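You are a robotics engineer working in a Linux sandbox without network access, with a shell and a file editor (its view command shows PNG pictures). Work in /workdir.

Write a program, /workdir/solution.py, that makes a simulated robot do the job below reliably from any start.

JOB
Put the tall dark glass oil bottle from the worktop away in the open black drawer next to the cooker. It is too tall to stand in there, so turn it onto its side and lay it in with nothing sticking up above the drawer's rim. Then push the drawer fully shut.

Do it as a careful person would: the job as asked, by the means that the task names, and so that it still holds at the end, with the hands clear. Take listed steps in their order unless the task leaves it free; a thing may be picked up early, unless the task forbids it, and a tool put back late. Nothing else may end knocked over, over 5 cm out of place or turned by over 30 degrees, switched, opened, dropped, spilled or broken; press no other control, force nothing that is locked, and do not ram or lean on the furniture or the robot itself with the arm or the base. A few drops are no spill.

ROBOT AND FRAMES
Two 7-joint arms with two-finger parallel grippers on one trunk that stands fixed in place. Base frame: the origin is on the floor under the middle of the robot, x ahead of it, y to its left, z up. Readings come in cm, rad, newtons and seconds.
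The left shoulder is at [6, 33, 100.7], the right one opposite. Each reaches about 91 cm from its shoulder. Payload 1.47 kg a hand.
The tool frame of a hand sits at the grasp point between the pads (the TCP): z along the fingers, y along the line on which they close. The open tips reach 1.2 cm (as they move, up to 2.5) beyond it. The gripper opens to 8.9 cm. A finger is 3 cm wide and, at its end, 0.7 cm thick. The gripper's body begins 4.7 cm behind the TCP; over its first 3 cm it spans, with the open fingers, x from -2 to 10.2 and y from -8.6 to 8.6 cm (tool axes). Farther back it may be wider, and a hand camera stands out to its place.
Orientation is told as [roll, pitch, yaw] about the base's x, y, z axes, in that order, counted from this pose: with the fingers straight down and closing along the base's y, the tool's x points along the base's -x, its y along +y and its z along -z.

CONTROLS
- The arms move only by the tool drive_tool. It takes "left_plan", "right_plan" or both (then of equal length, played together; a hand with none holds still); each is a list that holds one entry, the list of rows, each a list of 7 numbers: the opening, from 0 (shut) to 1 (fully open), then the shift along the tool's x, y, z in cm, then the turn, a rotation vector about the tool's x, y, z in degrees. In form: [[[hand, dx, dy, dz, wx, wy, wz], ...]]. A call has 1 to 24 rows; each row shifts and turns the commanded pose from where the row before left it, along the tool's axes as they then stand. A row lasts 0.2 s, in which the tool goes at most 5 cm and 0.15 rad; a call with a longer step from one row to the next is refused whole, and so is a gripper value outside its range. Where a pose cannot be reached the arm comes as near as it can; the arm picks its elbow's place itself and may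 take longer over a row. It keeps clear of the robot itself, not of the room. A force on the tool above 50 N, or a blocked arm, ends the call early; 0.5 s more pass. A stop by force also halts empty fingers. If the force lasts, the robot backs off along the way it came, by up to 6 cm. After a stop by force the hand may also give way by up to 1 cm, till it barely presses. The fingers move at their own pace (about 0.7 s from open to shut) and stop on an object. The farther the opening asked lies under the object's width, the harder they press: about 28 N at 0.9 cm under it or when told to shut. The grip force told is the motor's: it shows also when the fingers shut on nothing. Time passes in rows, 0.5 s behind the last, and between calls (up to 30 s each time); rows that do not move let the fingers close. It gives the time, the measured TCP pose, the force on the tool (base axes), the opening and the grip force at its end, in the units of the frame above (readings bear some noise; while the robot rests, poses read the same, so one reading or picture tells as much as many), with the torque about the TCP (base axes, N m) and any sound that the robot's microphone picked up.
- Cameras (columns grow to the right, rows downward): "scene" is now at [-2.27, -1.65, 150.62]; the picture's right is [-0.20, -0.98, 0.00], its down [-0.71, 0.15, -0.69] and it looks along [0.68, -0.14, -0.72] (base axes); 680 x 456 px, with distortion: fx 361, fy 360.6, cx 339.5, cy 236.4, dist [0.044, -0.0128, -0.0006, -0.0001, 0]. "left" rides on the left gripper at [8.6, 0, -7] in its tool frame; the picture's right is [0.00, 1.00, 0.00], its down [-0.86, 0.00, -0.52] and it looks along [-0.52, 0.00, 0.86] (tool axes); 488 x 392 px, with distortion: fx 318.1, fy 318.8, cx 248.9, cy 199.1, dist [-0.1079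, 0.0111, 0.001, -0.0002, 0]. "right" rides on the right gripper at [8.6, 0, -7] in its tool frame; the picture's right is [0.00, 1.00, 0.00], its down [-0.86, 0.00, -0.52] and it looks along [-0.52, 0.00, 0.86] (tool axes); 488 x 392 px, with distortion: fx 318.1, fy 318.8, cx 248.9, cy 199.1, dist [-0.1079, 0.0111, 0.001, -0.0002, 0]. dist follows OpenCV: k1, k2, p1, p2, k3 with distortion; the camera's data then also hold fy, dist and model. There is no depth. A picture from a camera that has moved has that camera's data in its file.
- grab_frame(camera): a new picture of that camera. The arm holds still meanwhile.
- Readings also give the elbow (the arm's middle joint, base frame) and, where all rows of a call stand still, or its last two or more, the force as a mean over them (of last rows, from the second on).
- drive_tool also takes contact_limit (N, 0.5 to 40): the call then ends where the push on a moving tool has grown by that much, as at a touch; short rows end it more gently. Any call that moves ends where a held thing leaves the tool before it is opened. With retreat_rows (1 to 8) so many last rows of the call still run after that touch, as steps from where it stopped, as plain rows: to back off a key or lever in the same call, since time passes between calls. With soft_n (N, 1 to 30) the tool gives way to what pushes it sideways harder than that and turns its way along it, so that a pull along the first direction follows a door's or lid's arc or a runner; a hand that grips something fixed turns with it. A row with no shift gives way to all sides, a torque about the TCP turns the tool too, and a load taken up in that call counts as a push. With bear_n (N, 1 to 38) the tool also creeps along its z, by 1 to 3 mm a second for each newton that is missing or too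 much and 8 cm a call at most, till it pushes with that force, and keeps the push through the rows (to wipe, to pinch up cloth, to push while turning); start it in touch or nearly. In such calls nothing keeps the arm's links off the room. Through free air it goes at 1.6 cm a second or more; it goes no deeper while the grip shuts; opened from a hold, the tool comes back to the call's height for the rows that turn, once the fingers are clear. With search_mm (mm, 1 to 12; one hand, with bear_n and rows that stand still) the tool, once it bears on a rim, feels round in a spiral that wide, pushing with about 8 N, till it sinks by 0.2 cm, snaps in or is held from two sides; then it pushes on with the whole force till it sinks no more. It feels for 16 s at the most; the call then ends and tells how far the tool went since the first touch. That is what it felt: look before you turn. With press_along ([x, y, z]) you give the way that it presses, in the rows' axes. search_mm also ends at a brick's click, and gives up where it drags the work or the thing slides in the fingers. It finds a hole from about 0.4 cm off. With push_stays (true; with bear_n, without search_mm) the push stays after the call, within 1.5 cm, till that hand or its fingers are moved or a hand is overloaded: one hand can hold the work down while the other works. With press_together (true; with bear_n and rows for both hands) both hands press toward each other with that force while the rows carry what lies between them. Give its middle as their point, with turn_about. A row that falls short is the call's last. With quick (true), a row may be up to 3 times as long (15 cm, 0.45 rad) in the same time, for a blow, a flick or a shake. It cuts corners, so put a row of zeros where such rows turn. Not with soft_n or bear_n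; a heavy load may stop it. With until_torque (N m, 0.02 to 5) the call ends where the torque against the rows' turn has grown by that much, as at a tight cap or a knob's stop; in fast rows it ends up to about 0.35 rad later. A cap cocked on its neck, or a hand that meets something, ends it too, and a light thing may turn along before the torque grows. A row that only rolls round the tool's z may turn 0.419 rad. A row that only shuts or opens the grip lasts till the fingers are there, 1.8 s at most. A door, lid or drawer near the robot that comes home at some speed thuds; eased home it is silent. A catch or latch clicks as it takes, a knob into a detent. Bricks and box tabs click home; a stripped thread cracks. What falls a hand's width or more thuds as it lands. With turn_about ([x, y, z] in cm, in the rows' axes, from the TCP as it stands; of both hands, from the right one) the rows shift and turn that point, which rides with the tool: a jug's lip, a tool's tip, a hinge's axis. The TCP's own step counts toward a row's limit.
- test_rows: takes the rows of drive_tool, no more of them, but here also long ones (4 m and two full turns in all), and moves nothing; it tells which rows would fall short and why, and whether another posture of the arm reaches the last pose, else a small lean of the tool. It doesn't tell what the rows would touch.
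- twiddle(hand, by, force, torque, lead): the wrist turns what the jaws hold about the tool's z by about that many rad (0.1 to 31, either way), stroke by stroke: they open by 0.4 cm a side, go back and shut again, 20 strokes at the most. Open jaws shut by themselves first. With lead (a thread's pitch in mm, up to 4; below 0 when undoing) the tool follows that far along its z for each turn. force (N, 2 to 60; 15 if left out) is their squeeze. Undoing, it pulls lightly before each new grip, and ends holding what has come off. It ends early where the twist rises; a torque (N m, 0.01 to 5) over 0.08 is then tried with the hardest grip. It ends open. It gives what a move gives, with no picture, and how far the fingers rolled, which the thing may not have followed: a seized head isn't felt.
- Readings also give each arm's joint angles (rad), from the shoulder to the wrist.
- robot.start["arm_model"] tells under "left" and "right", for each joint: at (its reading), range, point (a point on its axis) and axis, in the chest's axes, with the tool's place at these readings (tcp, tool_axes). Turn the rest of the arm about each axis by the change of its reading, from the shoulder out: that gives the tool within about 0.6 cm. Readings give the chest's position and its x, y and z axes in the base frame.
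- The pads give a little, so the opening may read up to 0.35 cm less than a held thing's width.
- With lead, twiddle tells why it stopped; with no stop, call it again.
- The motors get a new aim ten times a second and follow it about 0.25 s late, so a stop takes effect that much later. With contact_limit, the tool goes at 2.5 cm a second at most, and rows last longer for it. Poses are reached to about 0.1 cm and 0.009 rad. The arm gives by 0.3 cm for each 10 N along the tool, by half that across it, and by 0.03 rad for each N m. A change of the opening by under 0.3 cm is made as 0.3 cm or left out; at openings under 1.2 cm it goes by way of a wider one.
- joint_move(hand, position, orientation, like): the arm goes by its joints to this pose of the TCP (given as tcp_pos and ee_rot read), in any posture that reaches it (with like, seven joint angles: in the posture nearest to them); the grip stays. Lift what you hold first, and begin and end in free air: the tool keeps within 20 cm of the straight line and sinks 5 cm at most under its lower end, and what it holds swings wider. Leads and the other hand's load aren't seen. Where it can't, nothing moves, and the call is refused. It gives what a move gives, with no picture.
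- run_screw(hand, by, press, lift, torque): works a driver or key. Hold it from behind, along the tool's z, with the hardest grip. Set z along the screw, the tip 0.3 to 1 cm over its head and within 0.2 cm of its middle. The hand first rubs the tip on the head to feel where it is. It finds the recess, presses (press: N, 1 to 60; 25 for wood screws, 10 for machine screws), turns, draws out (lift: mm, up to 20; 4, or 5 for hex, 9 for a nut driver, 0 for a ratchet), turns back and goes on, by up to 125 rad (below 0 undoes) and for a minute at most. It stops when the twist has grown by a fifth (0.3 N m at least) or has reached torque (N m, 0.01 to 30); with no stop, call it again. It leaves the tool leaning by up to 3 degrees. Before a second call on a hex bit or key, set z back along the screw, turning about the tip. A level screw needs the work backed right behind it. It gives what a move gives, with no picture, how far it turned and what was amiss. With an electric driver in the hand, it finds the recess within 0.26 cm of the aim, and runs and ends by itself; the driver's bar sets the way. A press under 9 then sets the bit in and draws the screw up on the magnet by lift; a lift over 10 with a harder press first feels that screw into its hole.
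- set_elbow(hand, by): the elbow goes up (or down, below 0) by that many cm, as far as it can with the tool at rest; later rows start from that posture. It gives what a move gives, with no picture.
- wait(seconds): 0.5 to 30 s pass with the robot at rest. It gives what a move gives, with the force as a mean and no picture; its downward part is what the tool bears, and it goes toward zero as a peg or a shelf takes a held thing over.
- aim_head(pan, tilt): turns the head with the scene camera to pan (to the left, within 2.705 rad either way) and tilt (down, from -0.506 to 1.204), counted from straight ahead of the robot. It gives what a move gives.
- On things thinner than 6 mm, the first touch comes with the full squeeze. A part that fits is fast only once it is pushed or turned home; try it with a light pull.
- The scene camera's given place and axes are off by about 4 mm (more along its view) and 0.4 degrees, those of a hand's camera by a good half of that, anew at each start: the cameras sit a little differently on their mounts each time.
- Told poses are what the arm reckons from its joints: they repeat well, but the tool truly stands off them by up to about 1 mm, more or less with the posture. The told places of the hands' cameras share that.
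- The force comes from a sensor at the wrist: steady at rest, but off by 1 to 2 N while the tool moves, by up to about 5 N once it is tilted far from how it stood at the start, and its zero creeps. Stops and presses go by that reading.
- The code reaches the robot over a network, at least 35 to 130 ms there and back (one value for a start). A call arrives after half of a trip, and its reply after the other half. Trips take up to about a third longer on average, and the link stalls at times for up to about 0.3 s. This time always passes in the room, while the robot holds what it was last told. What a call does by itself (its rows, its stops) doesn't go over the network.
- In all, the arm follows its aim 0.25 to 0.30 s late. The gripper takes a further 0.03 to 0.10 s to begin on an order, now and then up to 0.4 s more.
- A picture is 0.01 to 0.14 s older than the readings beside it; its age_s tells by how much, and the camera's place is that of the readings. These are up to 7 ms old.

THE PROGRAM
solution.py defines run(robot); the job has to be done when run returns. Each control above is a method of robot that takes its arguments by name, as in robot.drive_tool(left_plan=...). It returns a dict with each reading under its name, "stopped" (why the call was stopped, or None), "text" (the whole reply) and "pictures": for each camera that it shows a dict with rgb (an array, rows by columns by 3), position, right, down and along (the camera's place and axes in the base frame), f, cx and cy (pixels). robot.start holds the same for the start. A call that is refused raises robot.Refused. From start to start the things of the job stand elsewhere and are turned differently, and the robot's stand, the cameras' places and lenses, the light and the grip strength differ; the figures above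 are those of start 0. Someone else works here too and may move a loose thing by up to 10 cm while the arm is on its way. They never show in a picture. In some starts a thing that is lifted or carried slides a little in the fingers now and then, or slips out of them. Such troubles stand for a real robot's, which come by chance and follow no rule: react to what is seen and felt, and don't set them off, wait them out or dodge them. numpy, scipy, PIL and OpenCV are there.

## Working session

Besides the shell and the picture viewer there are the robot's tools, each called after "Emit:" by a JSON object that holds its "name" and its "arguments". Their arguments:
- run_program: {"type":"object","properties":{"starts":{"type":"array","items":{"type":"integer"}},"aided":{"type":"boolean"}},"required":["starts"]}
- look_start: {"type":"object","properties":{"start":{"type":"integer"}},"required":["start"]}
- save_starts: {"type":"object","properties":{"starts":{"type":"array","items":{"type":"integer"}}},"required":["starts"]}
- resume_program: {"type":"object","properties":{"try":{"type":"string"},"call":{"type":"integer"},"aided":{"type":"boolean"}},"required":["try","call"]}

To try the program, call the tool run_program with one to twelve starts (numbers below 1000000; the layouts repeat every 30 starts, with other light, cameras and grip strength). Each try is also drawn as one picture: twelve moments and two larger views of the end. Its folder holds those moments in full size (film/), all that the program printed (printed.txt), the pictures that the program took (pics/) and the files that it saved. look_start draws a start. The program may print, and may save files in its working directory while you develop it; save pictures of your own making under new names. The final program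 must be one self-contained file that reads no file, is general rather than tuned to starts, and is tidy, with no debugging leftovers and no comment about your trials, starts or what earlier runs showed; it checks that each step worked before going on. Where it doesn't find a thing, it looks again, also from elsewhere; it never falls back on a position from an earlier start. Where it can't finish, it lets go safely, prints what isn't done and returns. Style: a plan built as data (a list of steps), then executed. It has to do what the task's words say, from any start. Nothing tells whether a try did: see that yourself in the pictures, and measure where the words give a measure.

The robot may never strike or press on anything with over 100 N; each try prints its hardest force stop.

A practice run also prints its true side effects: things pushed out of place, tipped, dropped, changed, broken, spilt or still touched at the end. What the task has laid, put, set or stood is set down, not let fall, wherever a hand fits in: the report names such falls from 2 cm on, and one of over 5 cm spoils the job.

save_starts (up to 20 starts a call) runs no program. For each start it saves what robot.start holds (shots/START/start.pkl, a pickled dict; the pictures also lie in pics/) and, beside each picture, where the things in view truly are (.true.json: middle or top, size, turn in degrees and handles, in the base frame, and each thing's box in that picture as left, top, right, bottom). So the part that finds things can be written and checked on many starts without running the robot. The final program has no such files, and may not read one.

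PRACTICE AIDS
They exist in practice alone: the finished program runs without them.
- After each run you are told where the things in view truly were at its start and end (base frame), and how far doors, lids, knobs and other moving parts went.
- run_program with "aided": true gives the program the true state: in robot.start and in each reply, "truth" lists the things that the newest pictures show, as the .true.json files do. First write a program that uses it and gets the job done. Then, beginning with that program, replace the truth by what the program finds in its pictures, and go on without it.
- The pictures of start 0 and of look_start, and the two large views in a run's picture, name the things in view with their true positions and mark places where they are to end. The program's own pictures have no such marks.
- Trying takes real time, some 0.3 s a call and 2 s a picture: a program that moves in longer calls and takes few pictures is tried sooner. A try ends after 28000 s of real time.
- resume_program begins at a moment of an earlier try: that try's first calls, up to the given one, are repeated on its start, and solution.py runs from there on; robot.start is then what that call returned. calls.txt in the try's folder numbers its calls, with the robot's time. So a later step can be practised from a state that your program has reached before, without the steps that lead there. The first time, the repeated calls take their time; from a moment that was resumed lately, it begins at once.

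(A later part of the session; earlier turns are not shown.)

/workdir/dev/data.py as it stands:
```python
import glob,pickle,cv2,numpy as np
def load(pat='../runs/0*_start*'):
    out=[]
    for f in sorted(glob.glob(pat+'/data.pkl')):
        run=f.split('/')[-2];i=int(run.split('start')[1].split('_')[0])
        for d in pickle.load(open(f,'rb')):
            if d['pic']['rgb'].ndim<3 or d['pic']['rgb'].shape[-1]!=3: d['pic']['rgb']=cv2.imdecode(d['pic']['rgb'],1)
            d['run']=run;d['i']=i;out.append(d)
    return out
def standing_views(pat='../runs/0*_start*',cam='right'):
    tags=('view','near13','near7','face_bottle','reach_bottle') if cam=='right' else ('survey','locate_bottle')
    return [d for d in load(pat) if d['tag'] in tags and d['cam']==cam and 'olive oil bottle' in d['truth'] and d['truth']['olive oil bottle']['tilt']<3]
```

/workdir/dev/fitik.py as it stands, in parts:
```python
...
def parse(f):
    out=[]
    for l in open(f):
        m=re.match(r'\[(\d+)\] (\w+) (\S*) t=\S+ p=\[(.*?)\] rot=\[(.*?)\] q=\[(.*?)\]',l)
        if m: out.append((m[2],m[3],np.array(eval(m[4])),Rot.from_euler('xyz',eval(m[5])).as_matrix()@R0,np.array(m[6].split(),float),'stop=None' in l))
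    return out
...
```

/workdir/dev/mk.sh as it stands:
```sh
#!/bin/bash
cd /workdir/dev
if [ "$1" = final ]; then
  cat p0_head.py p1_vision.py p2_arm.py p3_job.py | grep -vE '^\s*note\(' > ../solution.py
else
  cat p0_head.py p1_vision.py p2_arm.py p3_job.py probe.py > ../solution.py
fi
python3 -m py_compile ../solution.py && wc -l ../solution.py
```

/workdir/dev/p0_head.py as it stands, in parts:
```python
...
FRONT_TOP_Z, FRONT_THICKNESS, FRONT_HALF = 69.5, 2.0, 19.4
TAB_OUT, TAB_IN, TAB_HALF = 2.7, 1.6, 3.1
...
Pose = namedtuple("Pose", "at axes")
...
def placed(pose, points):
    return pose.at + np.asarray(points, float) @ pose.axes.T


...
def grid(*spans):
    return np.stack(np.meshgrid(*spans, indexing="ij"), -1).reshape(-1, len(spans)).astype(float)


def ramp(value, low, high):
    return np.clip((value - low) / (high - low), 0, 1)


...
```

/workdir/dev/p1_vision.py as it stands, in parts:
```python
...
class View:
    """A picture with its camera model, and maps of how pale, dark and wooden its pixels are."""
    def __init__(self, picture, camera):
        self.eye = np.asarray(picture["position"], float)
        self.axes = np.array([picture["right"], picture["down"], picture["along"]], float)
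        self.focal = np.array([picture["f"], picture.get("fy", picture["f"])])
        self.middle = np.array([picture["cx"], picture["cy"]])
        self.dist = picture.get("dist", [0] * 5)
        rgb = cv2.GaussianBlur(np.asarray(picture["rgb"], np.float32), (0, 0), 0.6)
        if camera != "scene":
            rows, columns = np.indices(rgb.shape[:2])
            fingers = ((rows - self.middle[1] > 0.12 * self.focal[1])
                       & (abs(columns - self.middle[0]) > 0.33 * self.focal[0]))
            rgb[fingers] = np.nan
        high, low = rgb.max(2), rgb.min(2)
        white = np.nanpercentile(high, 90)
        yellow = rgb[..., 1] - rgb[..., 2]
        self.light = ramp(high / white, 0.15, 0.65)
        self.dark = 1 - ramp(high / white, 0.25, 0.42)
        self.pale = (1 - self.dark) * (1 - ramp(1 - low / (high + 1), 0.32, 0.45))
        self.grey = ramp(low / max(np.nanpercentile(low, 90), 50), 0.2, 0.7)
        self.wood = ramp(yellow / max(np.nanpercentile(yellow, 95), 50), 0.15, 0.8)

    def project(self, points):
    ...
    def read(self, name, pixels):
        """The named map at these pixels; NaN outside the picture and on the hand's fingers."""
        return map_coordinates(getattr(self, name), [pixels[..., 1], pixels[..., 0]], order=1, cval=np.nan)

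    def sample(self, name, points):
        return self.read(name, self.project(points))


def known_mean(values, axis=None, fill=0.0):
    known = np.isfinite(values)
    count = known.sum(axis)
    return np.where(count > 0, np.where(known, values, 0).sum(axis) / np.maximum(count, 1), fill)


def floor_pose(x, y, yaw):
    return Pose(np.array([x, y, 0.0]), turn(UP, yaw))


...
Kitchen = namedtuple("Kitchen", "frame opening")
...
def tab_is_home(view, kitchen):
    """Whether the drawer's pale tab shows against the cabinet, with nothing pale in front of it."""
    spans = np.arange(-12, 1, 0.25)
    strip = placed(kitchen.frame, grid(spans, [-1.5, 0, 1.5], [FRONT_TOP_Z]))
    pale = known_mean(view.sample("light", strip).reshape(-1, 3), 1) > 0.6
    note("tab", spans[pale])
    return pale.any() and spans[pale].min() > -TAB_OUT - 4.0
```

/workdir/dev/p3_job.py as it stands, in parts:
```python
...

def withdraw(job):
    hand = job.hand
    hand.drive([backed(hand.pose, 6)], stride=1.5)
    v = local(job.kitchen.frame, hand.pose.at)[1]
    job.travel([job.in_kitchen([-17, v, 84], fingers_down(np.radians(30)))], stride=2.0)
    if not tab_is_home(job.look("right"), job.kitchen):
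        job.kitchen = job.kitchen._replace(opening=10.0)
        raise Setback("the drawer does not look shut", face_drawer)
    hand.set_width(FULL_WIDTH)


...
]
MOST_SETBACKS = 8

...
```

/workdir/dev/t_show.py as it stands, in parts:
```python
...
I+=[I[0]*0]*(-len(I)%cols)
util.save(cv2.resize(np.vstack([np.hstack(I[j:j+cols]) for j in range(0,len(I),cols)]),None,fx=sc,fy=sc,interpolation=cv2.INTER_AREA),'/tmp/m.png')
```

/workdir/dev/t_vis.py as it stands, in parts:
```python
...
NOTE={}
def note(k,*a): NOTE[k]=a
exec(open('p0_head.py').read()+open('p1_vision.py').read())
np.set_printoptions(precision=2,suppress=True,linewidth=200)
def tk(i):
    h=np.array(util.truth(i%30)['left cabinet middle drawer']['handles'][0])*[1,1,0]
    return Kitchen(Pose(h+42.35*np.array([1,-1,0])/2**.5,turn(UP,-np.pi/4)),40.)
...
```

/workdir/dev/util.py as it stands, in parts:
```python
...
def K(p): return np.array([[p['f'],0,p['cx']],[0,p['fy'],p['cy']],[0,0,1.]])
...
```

Emit:
{"name": "run_program", "arguments": {"starts": [0,1,2,3,4,5,6,8,54], "aided": true}}

```text
start 0: the program ran to its end; ended at 60 s after 46 calls; force stops 0; side effects: none; picture: runs/009_start0/film.png
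truly, at the start (base frame, cm): olive oil bottle middle [82.9, -11.2, 105.8], turned -169.0 degrees; left cabinet middle drawer middle [61.1, 4.3, 50.5], slid to 40.0 (shut 0.0, open 42.0); front left knob middle [49.4, -28.3, 82.1], turned to 0.0 degrees (shut 0.0, open 160.0); back left knob middle [40.9, -36.8, 82.1], turned to 0.0 degrees (shut 0.0, open 160.0)
truly, at the end (base frame, cm): olive oil bottle middle [83.1, -11.0, 105.8], turned -170.0 degrees; left cabinet middle drawer middle [61.1, 4.3, 50.5], slid to 40.0 (shut 0.0, open 42.0); pan grate middle [58.3, -47.4, 93.0], turned -135.0 degrees; pan grate middle [77.2, -66.3, 93.0], turned -135.0 degrees; pan grate middle [31.4, -74.2, 93.0], turned -135.0 degrees
truly, parts that move: left cabinet middle drawer slides from 0 (shut) to 420 (open) mm: 400 at the start, 400 to 400 on the way, 400 at the end; front left knob turns from 0 (shut) to 160 (open) degrees: 0 at the start, 0 to 0 on the way, 0 at the end; back left knob turns from 0 (shut) to 160 (open) degrees: 0 at the start, 0 to 0 on the way, 0 at the end; left cabinet top drawer slides from 0 (shut) to 420 (open) mm: 0 at the start, 0 to 0 on the way, 0 at the end
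INJECT giveup
Could not turn the bottle onto its side: injected.
Not done: turn the bottle onto its side; lay the bottle in the drawer; see that the bottle lies below the rim; bring the fingers to the drawer's face; push the drawer shut; draw back and see that the drawer is shut.

start 1: the program ran to its end; ended at 116 s after 67 calls; force stops 0; side effects: none; picture: runs/009_start1/film.png
truly, at the start (base frame, cm): olive oil bottle middle [76.1, -16.0, 105.8], turned -50.0 degrees; left cabinet middle drawer middle [57.5, 0.7, 50.5], slid to 40.0 (shut 0.0, open 42.0); lid middle [76.1, -16.0, 119.5], turned -50.0 degrees; front left knob middle [45.9, -31.9, 82.1], turned to 0.0 degrees (shut 0.0, open 160.0)
truly, at the end (base frame, cm): olive oil bottle middle [85.9, -29.9, 46.8], turned 44.0 degrees; left cabinet middle drawer middle [85.8, -27.5, 50.5], slid to -0.0 (shut 0.0, open 42.0); front left knob middle [45.9, -31.9, 82.1], turned to 0.0 degrees (shut 0.0, open 160.0); back left knob middle [37.4, -40.3, 82.1], turned to 0.0 degrees (shut 0.0, open 160.0); left cabinet top drawer middle [87.1, -28.8, 76.4], slid to 0.0 (shut 0.0, open 42.0); pan grate middle [54.7, -50.9, 93.0], turned -135.0 degrees
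truly, parts that move: left cabinet middle drawer slides from 0 (shut) to 420 (open) mm: 400 at the start, -0 to 400 on the way, -0 at the end; front left knob turns from 0 (shut) to 160 (open) degrees: 0 at the start, 0 to 0 on the way, 0 at the end; back left knob turns from 0 (shut) to 160 (open) degrees: 0 at the start, 0 to 0 on the way, 0 at the end; left cabinet top drawer slides from 0 (shut) to 420 (open) mm: 0 at the start, 0 to 0 on the way, 0 at the end; right sink unit sink cupboard door turns from 0 (shut) to 94 (open) degrees: 0 at the start, 0 to 0 on the way, 0 at the end
INJECT repush
Could not draw back and see that the drawer is shut: the drawer does not look shut.
The bottle lies in the drawer and the drawer is shut.

start 2: the program ran to its end; ended at 171 s after 126 calls; force stops 0; side effects: none; picture: runs/009_start2/film.png
truly, at the start (base frame, cm): olive oil bottle middle [85.5, -3.3, 105.8], turned 18.0 degrees; left cabinet middle drawer middle [61.1, 4.3, 50.5], slid to 40.0 (shut 0.0, open 42.0)
truly, at the end (base frame, cm): olive oil bottle middle [90.4, -27.3, 46.8], turned 46.0 degrees; left cabinet middle drawer middle [89.4, -24.0, 50.5], slid to -0.0 (shut 0.0, open 42.0); front left knob middle [49.4, -28.3, 82.1], turned to 0.0 degrees (shut 0.0, open 160.0); back left knob middle [40.9, -36.8, 82.1], turned to 0.0 degrees (shut 0.0, open 160.0); left cabinet top drawer middle [90.6, -25.3, 76.4], slid to 0.0 (shut 0.0, open 42.0); pan grate middle [58.3, -47.4, 93.0], turned -135.0 degrees
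truly, parts that move: left cabinet middle drawer slides from 0 (shut) to 420 (open) mm: 400 at the start, -0 to 400 on the way, -0 at the end; front left knob turns from 0 (shut) to 160 (open) degrees: 0 at the start, 0 to 0 on the way, 0 at the end; left cabinet top drawer slides from 0 (shut) to 420 (open) mm: 0 at the start, 0 to 0 on the way, 0 at the end; right sink unit sink cupboard door turns from 0 (shut) to 94 (open) degrees: 0 at the start, 0 to 0 on the way, 0 at the end; back left knob turns from 0 (shut) to 160 (open) degrees: 0 at the start, 0 to 0 on the way, 0 at the end
INJECT relay
Could not grip and lift the bottle: the bottle has slid down in the fingers.
Could not grip and lift the bottle: the bottle has slid down in the fingers.
Could not grip and lift the bottle: the bottle has slid down in the fingers.
Could not turn the bottle onto its side: injected.
The bottle lies in the drawer and the drawer is shut.

start 3: the program ran to its end; ended at 124 s after 83 calls; force stops 0; side effects: none; picture: runs/009_start3/film.png
truly, at the start (base frame, cm): olive oil bottle middle [85.5, -11.5, 105.8], turned 75.0 degrees; left cabinet middle drawer middle [64.6, 7.8, 50.5], slid to 40.0 (shut 0.0, open 42.0); pan grate middle [34.9, -70.7, 93.0], turned -135.0 degrees
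truly, at the end (base frame, cm): olive oil bottle middle [94.3, -23.6, 46.8], turned -135.0 degrees; left cabinet middle drawer middle [92.9, -20.5, 50.5], slid to -0.0 (shut 0.0, open 42.0); front left knob middle [52.9, -24.8, 82.1], turned to 0.0 degrees (shut 0.0, open 160.0); left cabinet top drawer middle [94.2, -21.7, 76.4], slid to 0.0 (shut 0.0, open 42.0); pan grate middle [61.8, -43.8, 93.0], turned -135.0 degrees
truly, parts that move: left cabinet middle drawer slides from 0 (shut) to 420 (open) mm: 400 at the start, -0 to 400 on the way, -0 at the end; front left knob turns from 0 (shut) to 160 (open) degrees: 0 at the start, 0 to 0 on the way, 0 at the end; back left knob turns from 0 (shut) to 160 (open) degrees: 0 at the start, 0 to 0 on the way, 0 at the end; left cabinet top drawer slides from 0 (shut) to 420 (open) mm: 0 at the start, 0 to 0 on the way, 0 at the end; right sink unit sink cupboard door turns from 0 (shut) to 94 (open) degrees: 0 at the start, 0 to 0 on the way, 0 at the end
INJECT moved_far
Could not reach round the bottle: the bottle has been moved.
Could not grip and lift the bottle: the bottle has slid down in the fingers.
The bottle lies in the drawer and the drawer is shut.

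start 4: the program ran to its end; ended at 105 s after 64 calls; force stops 0; side effects: none; picture: runs/009_start4/film.png
truly, at the start (base frame, cm): olive oil bottle middle [72.3, -23.7, 105.8], turned -134.0 degrees; left cabinet middle drawer middle [61.1, 4.3, 50.5], slid to 40.0 (shut 0.0, open 42.0); pan grate middle [31.4, -74.2, 93.0], turned -135.0 degrees; pan grate middle [58.3, -47.4, 93.0], turned -135.0 degrees; back right knob middle [20.8, -56.9, 82.1], turned to 0.0 degrees (shut 0.0, open 160.0); oven dial middle [30.9, -46.8, 82.1], turned to 0.0 degrees (shut 0.0, open 260.0)
truly, at the end (base frame, cm): olive oil bottle middle [88.9, -24.9, 46.8], turned -134.0 degrees; left cabinet middle drawer middle [89.4, -24.0, 50.5], slid to -0.0 (shut 0.0, open 42.0); front left knob middle [49.4, -28.3, 82.1], turned to 0.0 degrees (shut 0.0, open 160.0); back left knob middle [40.9, -36.8, 82.1], turned to 0.0 degrees (shut 0.0, open 160.0); left cabinet top drawer middle [90.6, -25.3, 76.4], slid to 0.0 (shut 0.0, open 42.0)
truly, parts that move: left cabinet middle drawer slides from 0 (shut) to 420 (open) mm: 400 at the start, -0 to 400 on the way, -0 at the end; back right knob turns from 0 (shut) to 160 (open) degrees: 0 at the start, 0 to 0 on the way, 0 at the end; oven dial turns from 0 (shut) to 260 (open) degrees: 0 at the start, 0 to 0 on the way, 0 at the end; front left knob turns from 0 (shut) to 160 (open) degrees: 0 at the start, 0 to 0 on the way, 0 at the end; back left knob turns from 0 (shut) to 160 (open) degrees: 0 at the start, 0 to 0 on the way, 0 at the end; left cabinet top drawer slides from 0 (shut) to 420 (open) mm: 0 at the start, 0 to 0 on the way, 0 at the end; right sink unit sink cupboard door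 turns from 0 (shut) to 94 (open) degrees: 0 at the start, 0 to 0 on the way, 0 at the end
INJECT blind
The bottle lies in the drawer and the drawer is shut.

start 5: the program ran to its end; ended at 283 s after 151 calls; force stops 0; side effects: none; picture: runs/009_start5/film.png
truly, at the start (base frame, cm): olive oil bottle middle [72.1, -20.5, 105.8], turned -135.0 degrees; left cabinet middle drawer middle [46.9, -9.9, 50.5], slid to 40.0 (shut 0.0, open 42.0); lid middle [72.1, -20.5, 119.5], turned -135.0 degrees
truly, at the end (base frame, cm): olive oil bottle middle [74.3, -40.1, 46.8], turned 43.0 degrees; left cabinet middle drawer middle [75.2, -38.2, 50.5], slid to -0.0 (shut 0.0, open 42.0); pan grate middle [44.1, -61.5, 93.0], turned -135.0 degrees; pan grate middle [63.1, -80.5, 93.0], turned -135.0 degrees
truly, parts that move: left cabinet middle drawer slides from 0 (shut) to 420 (open) mm: 400 at the start, -0 to 400 on the way, -0 at the end; left cabinet top drawer slides from 0 (shut) to 420 (open) mm: 0 at the start, 0 to 0 on the way, 0 at the end; front left knob turns from 0 (shut) to 160 (open) degrees: 0 at the start, 0 to 0 on the way, 0 at the end; back left knob turns from 0 (shut) to 160 (open) degrees: 0 at the start, 0 to 0 on the way, 0 at the end; right sink unit sink cupboard door turns from 0 (shut) to 94 (open) degrees: 0 at the start, 0 to 0 on the way, 0 at the end
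INJECT moved_side
Could not grip and lift the bottle: the bottle has slid down in the fingers.
Could not draw back and see that the drawer is shut: the drawer does not look shut.
Could not draw back and see that the drawer is shut: the drawer does not look shut.
Could not draw back and see that the drawer is shut: the drawer does not look shut.
Could not draw back and see that the drawer is shut: the drawer does not look shut.
Could not draw back and see that the drawer is shut: the drawer does not look shut.
Could not draw back and see that the drawer is shut: the drawer does not look shut.
Could not draw back and see that the drawer is shut: the drawer does not look shut.
Could not draw back and see that the drawer is shut: the drawer does not look shut.
Not done: draw back and see that the drawer is shut.

start 6: the program ran to its end; ended at 97 s after 60 calls; force stops 0; side effects: none; picture: runs/009_start6/film.png
truly, at the start (base frame, cm): olive oil bottle middle [73.7, -23.2, 105.8], turned 58.0 degrees; left cabinet middle drawer middle [61.1, 4.3, 50.5], slid to 40.0 (shut 0.0, open 42.0); lid middle [73.7, -23.2, 119.5], turned 58.0 degrees; front left knob middle [49.4, -28.3, 82.1], turned to 0.0 degrees (shut 0.0, open 160.0); back left knob middle [40.9, -36.8, 82.1], turned to 0.0 degrees (shut 0.0, open 160.0)
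truly, at the end (base frame, cm): left cabinet middle drawer middle [89.4, -24.0, 50.5], slid to -0.0 (shut 0.0, open 42.0); front left knob middle [49.4, -28.3, 82.1], turned to 0.0 degrees (shut 0.0, open 160.0); back left knob middle [40.9, -36.8, 82.1], turned to 0.0 degrees (shut 0.0, open 160.0); left cabinet top drawer middle [90.6, -25.3, 76.4], slid to 0.0 (shut 0.0, open 42.0); pan grate middle [58.3, -47.4, 93.0], turned -135.0 degrees
truly, parts that move: left cabinet middle drawer slides from 0 (shut) to 420 (open) mm: 400 at the start, -0 to 400 on the way, -0 at the end; front left knob turns from 0 (shut) to 160 (open) degrees: 0 at the start, 0 to 0 on the way, 0 at the end; back left knob turns from 0 (shut) to 160 (open) degrees: 0 at the start, 0 to 0 on the way, 0 at the end; left cabinet top drawer slides from 0 (shut) to 420 (open) mm: 0 at the start, 0 to 0 on the way, 0 at the end; right sink unit sink cupboard door turns from 0 (shut) to 94 (open) degrees: 0 at the start, 0 to 0 on the way, 0 at the end
INJECT moved_near
Could not reach round the bottle: the bottle has been moved.
The bottle lies in the drawer and the drawer is shut.

start 8: the program ran to its end; ended at 64 s after 41 calls; force stops 0; side effects: none; picture: runs/009_start8/film.png
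truly, at the start (base frame, cm): olive oil bottle middle [88.2, -0.7, 105.8], turned -7.0 degrees; left cabinet middle drawer middle [64.6, 7.8, 50.5], slid to 40.0 (shut 0.0, open 42.0); front left knob middle [52.9, -24.8, 82.1], turned to 0.0 degrees (shut 0.0, open 160.0); back left knob middle [44.5, -33.3, 82.1], turned to 0.0 degrees (shut 0.0, open 160.0)
truly, at the end (base frame, cm): olive oil bottle middle [88.4, -0.2, 105.8], turned 3.0 degrees; left cabinet middle drawer middle [64.6, 7.8, 50.5], slid to 40.0 (shut 0.0, open 42.0); pan grate middle [61.8, -43.8, 93.0], turned -135.0 degrees; pan grate middle [34.9, -70.7, 93.0], turned -135.0 degrees; pan grate middle [80.8, -62.8, 93.0], turned -135.0 degrees
truly, parts that move: left cabinet middle drawer slides from 0 (shut) to 420 (open) mm: 400 at the start, 400 to 400 on the way, 400 at the end; front left knob turns from 0 (shut) to 160 (open) degrees: 0 at the start, 0 to 0 on the way, 0 at the end; back left knob turns from 0 (shut) to 160 (open) degrees: 0 at the start, 0 to 0 on the way, 0 at the end; left cabinet top drawer slides from 0 (shut) to 420 (open) mm: 0 at the start, 0 to 0 on the way, 0 at the end
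INJECT giveup_lift
Could not carry the bottle over the drawer: injected.
Not done: carry the bottle over the drawer; turn the bottle onto its side; lay the bottle in the drawer; see that the bottle lies below the rim; bring the fingers to the drawer's face; push the drawer shut; draw back and see that the drawer is shut.

start 54: the program ran to its end; ended at 96 s after 54 calls; force stops 0; side effects: none; picture: runs/009_start54/film.png
truly, at the start (base frame, cm): olive oil bottle middle [81.5, -13.1, 105.8], turned -42.0 degrees; left cabinet middle drawer middle [61.1, -2.8, 50.5], slid to 40.0 (shut 0.0, open 42.0)
truly, at the end (base frame, cm): olive oil bottle middle [90.8, -33.9, 46.8], turned 45.0 degrees; left cabinet middle drawer middle [89.4, -31.1, 50.5], slid to -0.0 (shut 0.0, open 42.0); front left knob middle [49.4, -35.4, 82.1], turned to 0.0 degrees (shut 0.0, open 160.0); back left knob middle [40.9, -43.9, 82.1], turned to 0.0 degrees (shut 0.0, open 160.0); left cabinet top drawer middle [90.6, -32.3, 76.4], slid to 0.0 (shut 0.0, open 42.0); pan grate middle [58.3, -54.4, 93.0], turned -135.0 degrees
truly, parts that move: left cabinet middle drawer slides from 0 (shut) to 420 (open) mm: 400 at the start, -0 to 400 on the way, -0 at the end; back left knob turns from 0 (shut) to 160 (open) degrees: 0 at the start, 0 to 0 on the way, 0 at the end; front left knob turns from 0 (shut) to 160 (open) degrees: 0 at the start, 0 to 0 on the way, 0 at the end; left cabinet top drawer slides from 0 (shut) to 420 (open) mm: 0 at the start, 0 to 0 on the way, 0 at the end; right sink unit sink cupboard door turns from 0 (shut) to 94 (open) degrees: 0 at the start, 0 to 0 on the way, 0 at the end
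INJECT None
The bottle lies in the drawer and the drawer is shut.
```

```bash
cd /workdir/dev; python3 hs.py '009*'; echo; grep -E '^# (tab|home|kitchen)' ../runs/009_start5/log.txt | cut -c1-330; echo; grep -nE 'weight|oil|setback|step lift' ../runs/009_start2/log.txt | cut -c1-200; ls ../runs/009_start5/pics | tail -8
```

```text
009_start0 K-0.2,0.2 e0.4 e0.4 e0.3 e0.3 |lift (1.8,-0.5,0°) w6.17 ff27.8 (1.8,-0.5,0°) (1.7,-0.6,0°) W7.9 (1.7,-0.5,0°) |carry (1.7,-0.5,0°) (1.7,-0.5,0°) |turn (1.4,-0.7,89°) <<injected>> R (1.5,-0.7,53°) (1.6,-0.5,1°) (1.7,-0.5,1°) (1.7,-0.5,1°)
009_start1 K-0.1,0.1 e0.3 e0.3 e0.3 e0.1 |lift (1.8,-0.6,0°) w6.16 ff26.0 (1.8,-0.6,0°) (1.8,-0.6,0°) W7.9 (1.8,-0.6,0°) |carry (1.7,-0.5,0°) (1.7,-0.5,0°) |turn R (1.8,-0.6,56°) (1.8,-0.6,90°) |lay (1.7,-0.6,90°) (1.7,-0.6,90°) (1.7,-0.6,90°) dz0.61 |inspect click <<the drawer does not look shut>> NOCLICK NOCLICK
009_start2 K0.1,1.0 E0.1 e0.2 e0.1 e0.1 |lift (1.8,-0.4,0°) w6.24 ff24.5 (1.8,-0.4,0°) (-2.1,0.7,0°) W-3.0 (-2.1,0.7,0°) <<the bottle has slid down in the fingers>> e0.2 e0.1 e0.1 e0.1 |lift (1.9,-0.4,0°) (1.9,-0.5,0°) W-2.7 (-2.6,0.8,0°) <<the bottle has slid down in the fingers>> e0.2 e0.1 e0.1 e0.1 |lift (1.9,-0.5,0°) (1.8,-0.5,0°) (-1.6,0.6,0°) W7.8 (-1.6,0.5,0°) (-1.5,0.5,0°) <<the bottle has slid down in the fingers>> e0.2 e0.1 e0.1 e0.1 |lift (1.7,-0.4,0°) (1.7,-0.4,0°) (1.0,-0.2,0°) W7.9 (1.1,-0.3,0°) |carry (0.7,-0.1,0°) (0.8,-0.1,0°) |turn (0.8,-0.2,89°) (0.8,-0.1,90°) (0.9,0.1,86°) <<injected>> |turn (0.8,-0.1,86°) |lay (0.9,0.1,86°) (0.9,0.1,86°) (0.8,0.2,90°) dz1.2 |inspect click
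009_start3 K0.2,0.4 E0.1 E0.6 <<the bottle has been moved>> e0.4 e0.3 e0.2 |lift (1.9,-0.6,0°) w6.84 ff28.0 (1.8,-0.5,0°) (-1.5,0.4,1°) W7.9 (-1.4,0.3,1°) (-1.4,0.4,0°) <<the bottle has slid down in the fingers>> e0.3 e0.2 e0.1 e0.1 |lift (1.9,-0.5,0°) (1.8,-0.5,0°) (1.9,-0.5,0°) W8.1 (1.9,-0.5,0°) |carry (0.7,-0.2,0°) (0.7,-0.2,0°) |turn (0.6,-0.2,85°) |lay (0.6,-0.2,86°) (0.6,-0.0,82°) (0.7,0.3,90°) dz1.28 (0.6,0.2,90°) dz1.24 |inspect click
009_start4 K0.2,1.2 E0.2 e0.2 e0.2 e0.1 |lift (1.8,-0.5,0°) w6.28 ff26.8 (1.8,-0.5,0°) (1.6,-0.4,0°) W8.2 (1.8,-0.5,0°) |carry (1.1,-0.4,0°) (1.1,-0.4,0°) |turn (1.3,-0.3,90°) (1.3,-0.4,89°) |lay (1.4,0.1,90°) (1.4,0.1,90°) (1.4,0.1,90°) dz1.15 |inspect click
009_start5 K-0.1,-0.1 E0.4 e0.4 e0.4 e0.3 |lift (1.8,-0.7,0°) w6.12 ff28.3 (1.8,-0.6,0°) (-1.4,0.3,0°) W7.7 (-1.5,0.3,0°) (-1.5,0.3,0°) <<the bottle has slid down in the fingers>> e0.4 e0.4 e0.3 e0.3 |lift (1.8,-0.7,0°) (1.8,-0.6,1°) (1.8,-0.6,0°) W7.5 (1.8,-0.6,0°) |carry (1.3,-0.5,0°) (1.3,-0.5,0°) |turn (0.5,-0.3,83°) (0.5,-0.2,83°) |lay (0.4,-0.1,80°) (0.5,-0.1,80°) (0.6,0.1,90°) dz0.93 |inspect click <<the drawer does not look shut>> NOCLICK NOCLICK <<the drawer does not look shut>> NOCLICK NOCLICK <<the drawer does not look shut>> NOCLICK NOCLICK <<the drawer does not look shut>> NOCLICK NOCLICK <<the drawer does not look shut>> NOCLICK NOCLICK <<the drawer does not look shut>> NOCLICK NOCLICK <<the drawer does not look shut>> NOCLICK NOCLICK <<the drawer does not look shut>>
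009_start54 K0.6,1.0 E0.5 e0.5 e0.4 e0.4 |lift (1.9,-0.1,0°) w6.16 ff27.3 (1.9,-0.2,0°) (2.0,-0.2,0°) W7.4 (1.9,-0.2,0°) |carry (1.8,-0.2,0°) (1.9,-0.2,0°) |turn (1.4,-0.0,89°) |lay (1.4,-0.0,90°) (1.4,-0.0,89°) (1.5,0.2,90°) dz1.17 |inspect click
009_start6 K0.4,0.3 e0.2 E0.1 <<the bottle has been moved>> e0.1 e0.1 e0.1 |lift (1.8,-0.5,0°) w6.36 ff22.1 (1.7,-0.6,0°) (1.7,-0.6,0°) W7.2 (1.7,-0.6,0°) |carry (1.8,-0.6,0°) (1.8,-0.6,0°) |turn R (1.9,-0.7,65°) (1.8,-0.2,91°) |lay (1.9,-0.2,91°) (1.7,-0.3,91°) (1.7,-0.3,90°) dz1.02 |inspect click
009_start8 K0.4,-0.0 e0.6 e0.5 e0.4 e0.3 |lift (1.8,-0.5,0°) w6.55 ff28.5 (1.8,-0.4,0°) (1.9,-0.4,0°) W7.7 (1.6,-0.3,0°) |carry (1.6,-0.3,0°) (1.6,-0.3,0°) <<injected>> (1.6,-0.3,1°) (1.6,-0.3,1°)

# kitchen [ 61.78 -24.81   0.  ] -45.35 40.12 ERR [-0.14 -0.1   0.  ]
# home stop -0.18845642259596618 : click
# tab [-12.   -11.75 -11.5  -11.25 -11.   -10.75 -10.5  -10.25 -10.    -9.75  -9.5   -9.25  -9.    -8.75  -8.5   -8.25  -8.    -7.75  -7.5   -7.25  -7.    -6.75  -6.5   -6.25  -6.    -5.75  -5.5   -5.25  -5.    -4.75  -4.5
# home stop -0.18845642259596618 
# home stop -0.20234101513720582 
# tab [-12.   -11.75 -11.5  -11.25 -11.   -10.75 -10.5  -10.25 -10.    -9.75  -9.5   -9.25  -9.    -8.75  -8.5   -8.25  -8.    -7.75  -7.5   -7.25  -7.    -6.75  -6.5   -6.25  -6.    -5.75  -5.5   -5.25  -5.    -4.75  -4.5
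# home stop -0.18168564835422085 
# home stop -0.20234101513720582 
# tab [-12.   -11.75 -11.5  -11.25 -11.   -10.75 -10.5  -10.25 -10.    -9.75  -9.5   -9.25  -9.    -8.75  -8.5   -8.25  -8.    -7.75  -7.5   -7.25  -7.    -6.75  -6.5   -6.25  -6.    -5.75  -5.5   -5.25  -5.    -4.75  -4.5
# home stop -0.1879418565093709 
# home stop -0.2166544127505987 
# tab [-12.   -11.75 -11.5  -11.25 -11.   -10.75 -10.5  -10.25 -10.    -9.75  -9.5   -9.25  -9.    -8.75  -8.5   -8.25  -8.    -7.75  -7.5   -7.25  -7.    -6.75  -6.5   -6.25  -6.    -5.75  -5.5   -5.25  -5.    -4.75  -4.5
# home stop -0.1954844798810198 
# home stop -0.2165686517361709 
# tab [-12.   -11.75 -11.5  -11.25 -11.   -10.75 -10.5  -10.25 -10.    -9.75  -9.5   -9.25  -9.    -8.75  -8.5   -8.25  -8.    -7.75  -7.5   -7.25  -7.    -6.75  -6.5   -6.25  -6.    -5.75  -5.5   -5.25  -5.    -4.75  -4.5
# home stop -0.20225525412276602 
# home stop -0.20251253716606366 
# tab [-12.   -11.75 -11.5  -11.25 -11.   -10.75 -10.5  -10.25 -10.    -9.75  -9.5   -9.25  -9.    -8.75  -8.5   -8.25  -8.    -7.75  -7.5   -7.25  -7.    -6.75  -6.5   -6.25  -6.    -5.75  -5.5   -5.25  -5.    -4.75  -4.5
# home stop -0.1812568432820547 
# home stop -0.20276982020936174 
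# tab [-12.   -11.75 -11.5  -11.25 -11.   -10.75 -10.5  -10.25 -10.    -9.75  -9.5   -9.25  -9.    -8.75  -8.5   -8.25  -8.    -7.75  -7.5   -7.25  -7.    -6.75  -6.5   -6.25  -6.    -5.75  -5.5   -5.25  -5.    -4.75  -4.5
# home stop -0.17405726396813348 
# home stop -0.18837066158153615 
# tab [-12.   -11.75 -11.5  -11.25 -11.   -10.75 -10.5  -10.25 -10.    -9.75  -9.5   -9.25  -9.    -8.75  -8.5   -8.25  -8.    -7.75  -7.5   -7.25  -7.    -6.75  -6.5   -6.25  -6.    -5.75  -5.5   -5.25  -5.    -4.75  -4.5

37:# step lift_bottle
39:# oil 18.79999999999996 0.6231008730552816
46:# weight -3.0
52:# setback the bottle has slid down in the fingers
77:# step lift_bottle
79:# oil 18.79999999999996 0.6371444523334503
85:# weight -2.7
91:# setback the bottle has slid down in the fingers
116:# step lift_bottle
118:# oil 18.79999999999996 0.6400510507601279
125:# weight 7.800000000000001
127:# oil 14.999999999999975 0.877935222149999
133:# setback the bottle has slid down in the fingers
158:# step lift_bottle
160:# oil 18.79999999999996 0.6333836445101986
167:# weight 7.9
169:# oil 18.099999999999966 0.7062062328612364
174:# oil 17.799999999999965 0.8201460098226865
186:# setback injected
144_right.json
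144_right.png
156_right.json
156_right.png
168_right.json
168_right.png
180_right.json
180_right.png
```

```bash
cd /workdir/dev; cat > t_tab.py <<'E'
from t_vis import *
import data
A=[d for d in data.load() if d['tag']=='withdraw' and d['cam']=='right']
seen=set();ims=[]
for d in A:
    if d['run'] in seen: continue
    seen.add(d['run']);V=View(d['pic'],'right');K=tk(d['i'])
    im=d['pic']['rgb'].copy()
    spans=np.arange(-12,1,1.0)
    for p in V.project(placed(K.frame,grid(spans,[-1.5,1.5],[FRONT_TOP_Z]))): cv2.circle(im,tuple(int(x) for x in p),1,(255,0,0),-1)
    cv2.putText(im,d['run'],(5,20),0,0.7,(0,255,0),2);ims.append((d['run'],im))
pick=[im for r,im in ims if r in('009_start5','009_start1','009_start4','008_start47','008_start50','008_start52')]
m=np.vstack([np.hstack(pick[:3]),np.hstack(pick[3:6])]);cv2.imwrite('/tmp/m.png',m[...,::-1])
print(len(ims))
E
python3 t_tab.py
```

```text
33
```

View /tmp/m.png

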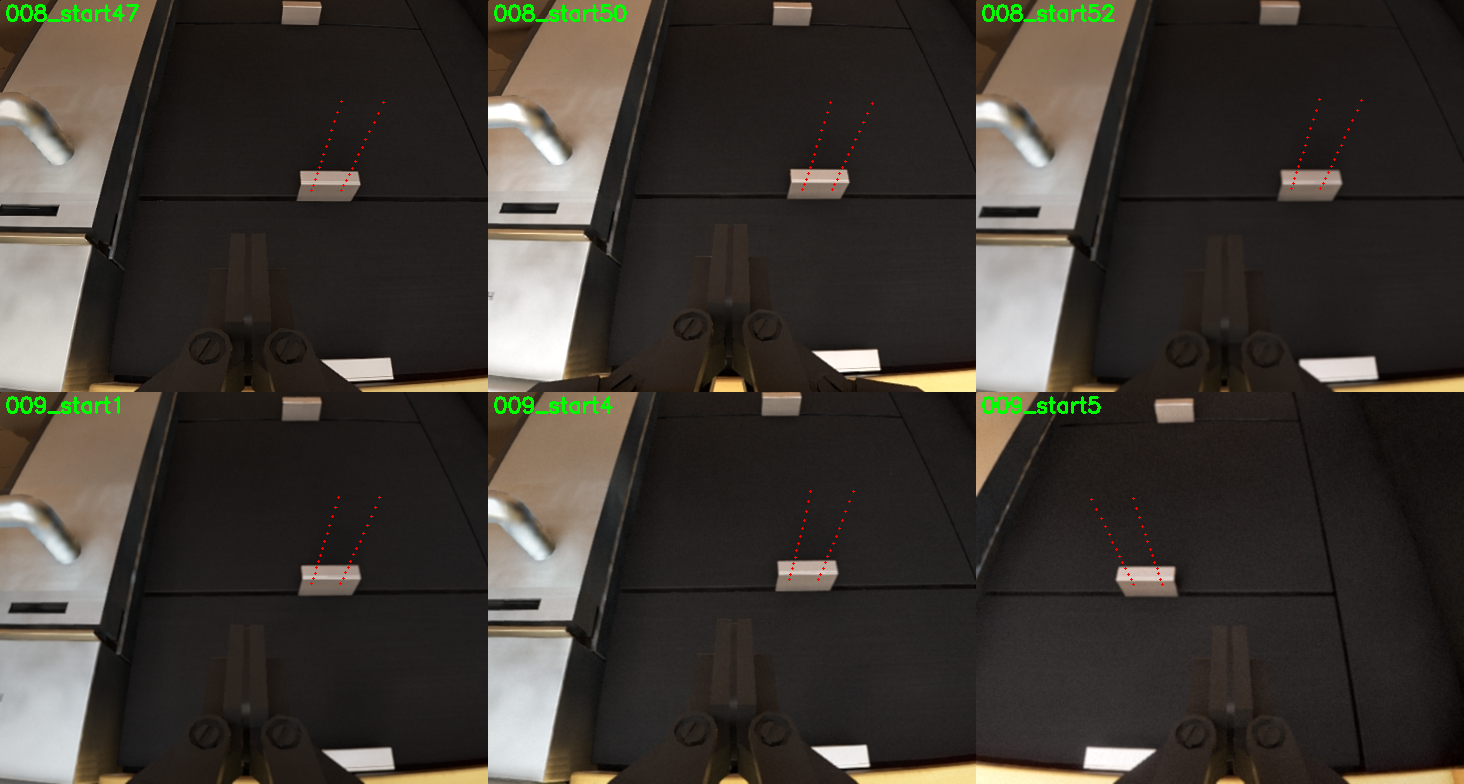

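```bash
cd /workdir/dev; python3 - <<'E'
s=open('p1_vision.py').read()
s=s.replace("""        self.light = ramp(high / white, 0.15, 0.65)
""","""        self.shade = high
        self.light = ramp(high / white, 0.15, 0.65)
""")
old=s[s.index('    pale = known_mean(view.sample("light", strip)'):s.index('    return pale.any() and spans')]+"    return pale.any() and spans[pale].min() > -TAB_OUT - 4.0\n"
new='''    shades = known_mean(view.sample("shade", strip).reshape(-1, 3), 1)
    pale = shades > (shades.min() + shades.max()) / 2
    note("tab", spans[pale].min(), shades.min(), shades.max())
    return shades.max() > 1.8 * shades.min() and spans[pale].min() > -TAB_OUT - 3.0
'''
assert old in s
s=s.replace(old,new)
open('p1_vision.py','w').write(s)
E
cat > t_tab2.py <<'E'
from t_vis import *
import data,re
seen=set()
for d in data.load():
    if d['tag']!='withdraw' or d['cam']!='right' or d['run'] in seen: continue
    seen.add(d['run'])
    l=[x for x in open(f"../runs/{d['run']}/log.txt") if x.startswith('# kitchen')][0]
    n=[float(x) for x in re.findall(r'-?\d+\.?\d*',l)]
    K=Kitchen(floor_pose(n[0],n[1],np.radians(n[3])),0)
    V=View(d['pic'],'right'); ok=tab_is_home(V,K); a=np.array(NOTE['tab'])
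    opened=[tab_is_home(V,Kitchen(Pose(placed(K.frame,[o,0,0]),K.frame.axes),0)) for o in (2,3,5,8,15)]
    print(d['run'],ok,a,[int(x) for x in opened])
E
python3 t_tab2.py
```

```text
005_start30 False [ -6.75  25.24 244.81] [0, 0, 0, 0, 0]
005_start31 False [ -6.75   0.   224.64] [0, 0, 0, 0, 0]
005_start32 True [ -5.5    0.   212.26] [0, 0, 0, 0, 0]
005_start33 False [ -7.25   0.   244.72] [0, 0, 0, 0, 0]
005_start35 True [ -5.5   32.46 236.39] [0, 0, 0, 0, 0]
007_start30 False [ -7.    24.53 229.91] [0, 0, 0, 0, 0]
007_start34 False [ -8.     0.   223.23] [0, 0, 0, 0, 0]
007_start36 False [ -7.    23.02 230.58] [0, 0, 0, 0, 0]
007_start38 False [ -6.25   0.   254.37] [0, 0, 0, 0, 0]
007_start39 False [ -6.    20.62 222.32] [0, 0, 0, 0, 0]
007_start40 False [ -6.25  18.57 217.32] [0, 0, 0, 0, 0]
007_start41 False [ -6.    22.48 220.58] [0, 0, 0, 0, 0]
007_start42 True [ -5.5   25.67 235.05] [0, 0, 0, 0, 0]
007_start43 False [ -5.75   0.   225.06] [0, 0, 0, 0, 0]
008_start37 True [ -3.25  27.67 212.4 ] [1, 0, 0, 0, 0]
008_start44 True [ -3.    24.22 196.88] [1, 0, 0, 0, 0]
008_start45 True [ -3.    28.47 216.86] [1, 0, 0, 0, 0]
008_start46 True [ -3.5   32.54 229.11] [1, 0, 0, 0, 0]
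008_start47 True [ -4.    25.14 195.7 ] [0, 0, 0, 0, 0]
008_start48 True [ -3.25  32.75 227.33] [1, 0, 0, 0, 0]
008_start49 True [ -3.25  30.2  217.68] [1, 0, 0, 0, 0]
008_start50 True [ -3.75  29.03 220.7 ] [0, 0, 0, 0, 0]
008_start51 True [ -3.25  24.23 204.14] [1, 0, 0, 0, 0]
008_start52 True [ -3.75  24.43 191.59] [0, 0, 0, 0, 0]
008_start53 True [ -3.5   30.34 216.74] [1, 0, 0, 0, 0]
008_start54 True [ -3.    25.3  200.44] [1, 0, 0, 0, 0]
009_start1 True [ -3.25  24.64 192.01] [1, 0, 0, 0, 0]
009_start2 True [ -3.25  24.92 192.14] [1, 0, 0, 0, 0]
009_start3 True [ -3.5   26.71 208.88] [1, 0, 0, 0, 0]
009_start4 True [ -3.5   31.02 210.55] [1, 0, 0, 0, 0]
009_start5 True [ -3.    33.36 221.68] [1, 0, 0, 0, 0]
009_start54 True [ -3.    25.33 193.3 ] [1, 0, 0, 0, 0]
009_start6 True [ -4.    30.98 234.5 ] [0, 0, 0, 0, 0]
```

View /workdir/runs/009_start54/film.png

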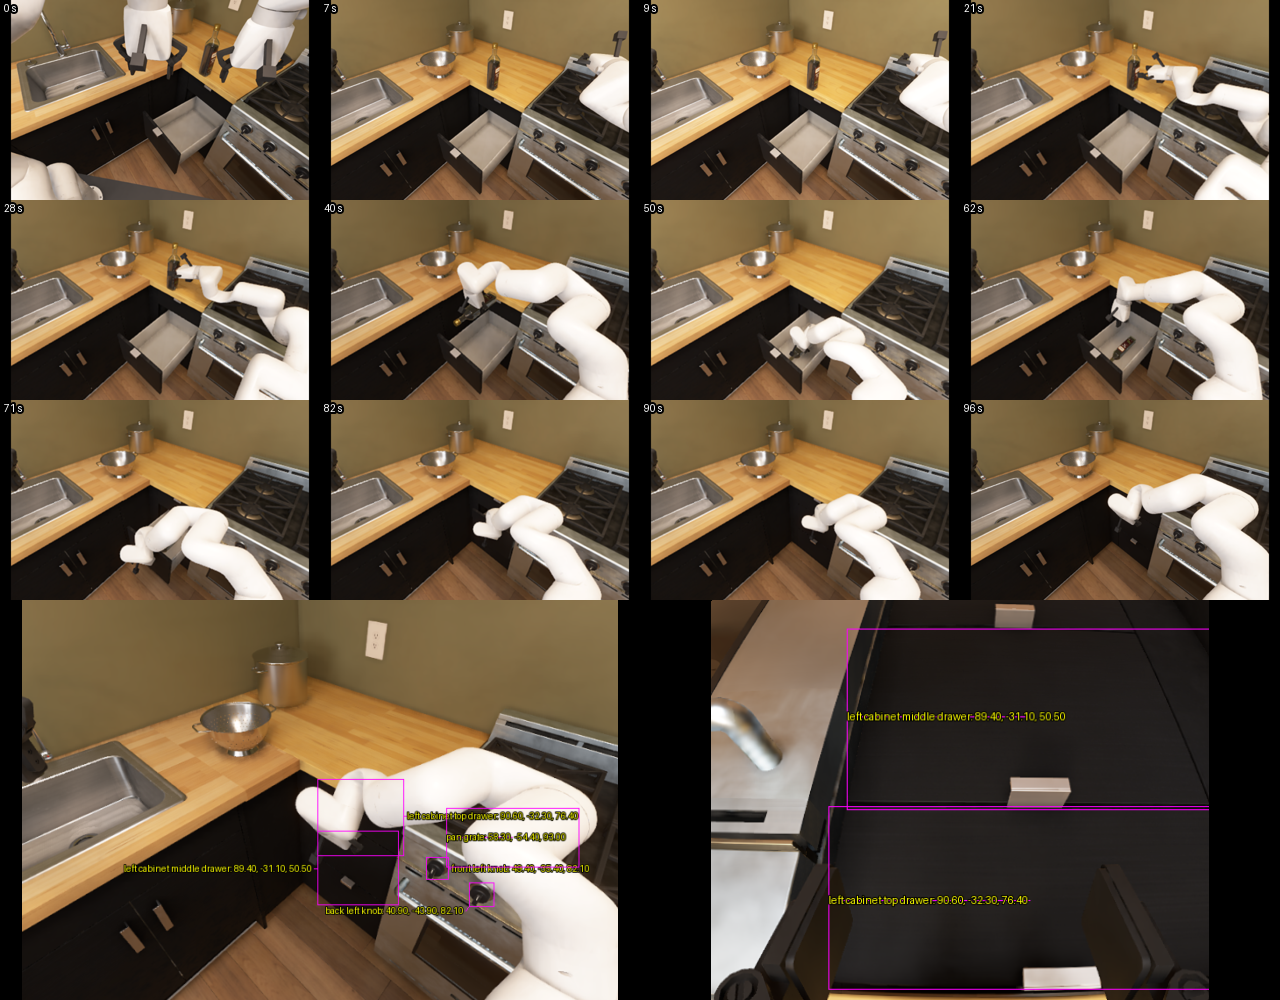

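```bash
cd /workdir/dev; sed -i 's/^MOST_SETBACKS = 8/MOST_SETBACKS = 12/' p3_job.py; ./mk.sh final; cd ..; awk 'length>110{print FILENAME": "FNR": "length}' solution.py; grep -n 'note\b' solution.py; python3 -m pyflakes solution.py 2>&1 | head; python3 - <<'E'
import ast,re
src=open('/workdir/solution.py').read()
t=ast.parse(src)
names=[]
for n in ast.walk(t):
    if isinstance(n,(ast.FunctionDef,ast.ClassDef)): names.append(n.name)
for n in t.body:
    if isinstance(n,ast.Assign):
        for x in ast.walk(n.targets[0]):
            if isinstance(x,ast.Name): names.append(x.id)
for n in ast.walk(t):
    if isinstance(n,ast.Attribute) and isinstance(n.ctx,ast.Store): names.append(n.attr)
print([n for n in set(names) if len(re.findall(r'\b'+n+r'\b',src))<2])
E
grep -n -B3 -A2 '^# ------' solution.py
```

```text
1003 ../solution.py
solution.py: 269: 114
solution.py: 283: 111
solution.py: 307: 115
solution.py: 308: 119
solution.py: 321: 111
python3.13: No module named pyflakes
['TAB_IN', 'run']
83-    return start + best.x * steps, -best.fun
84-
85-
86:# ---------------------------------------------------------------------------------------------
87-# Seeing
88-
--
331-    return shades.max() > 1.8 * shades.min() and spans[pale].min() > -TAB_OUT - 3.0
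332-
333-
334:# ---------------------------------------------------------------------------------------------
335-# Choosing postures
336-
--
524-                if good and np.isfinite(merit)]
525-
526-
527:# ---------------------------------------------------------------------------------------------
528-# Moving
529-
--
695-            self.hand.drive([backed(self.hand.pose, 0, 10)], contact_limit=10)
696-
697-
698:# ---------------------------------------------------------------------------------------------
699-# The steps
700-
```

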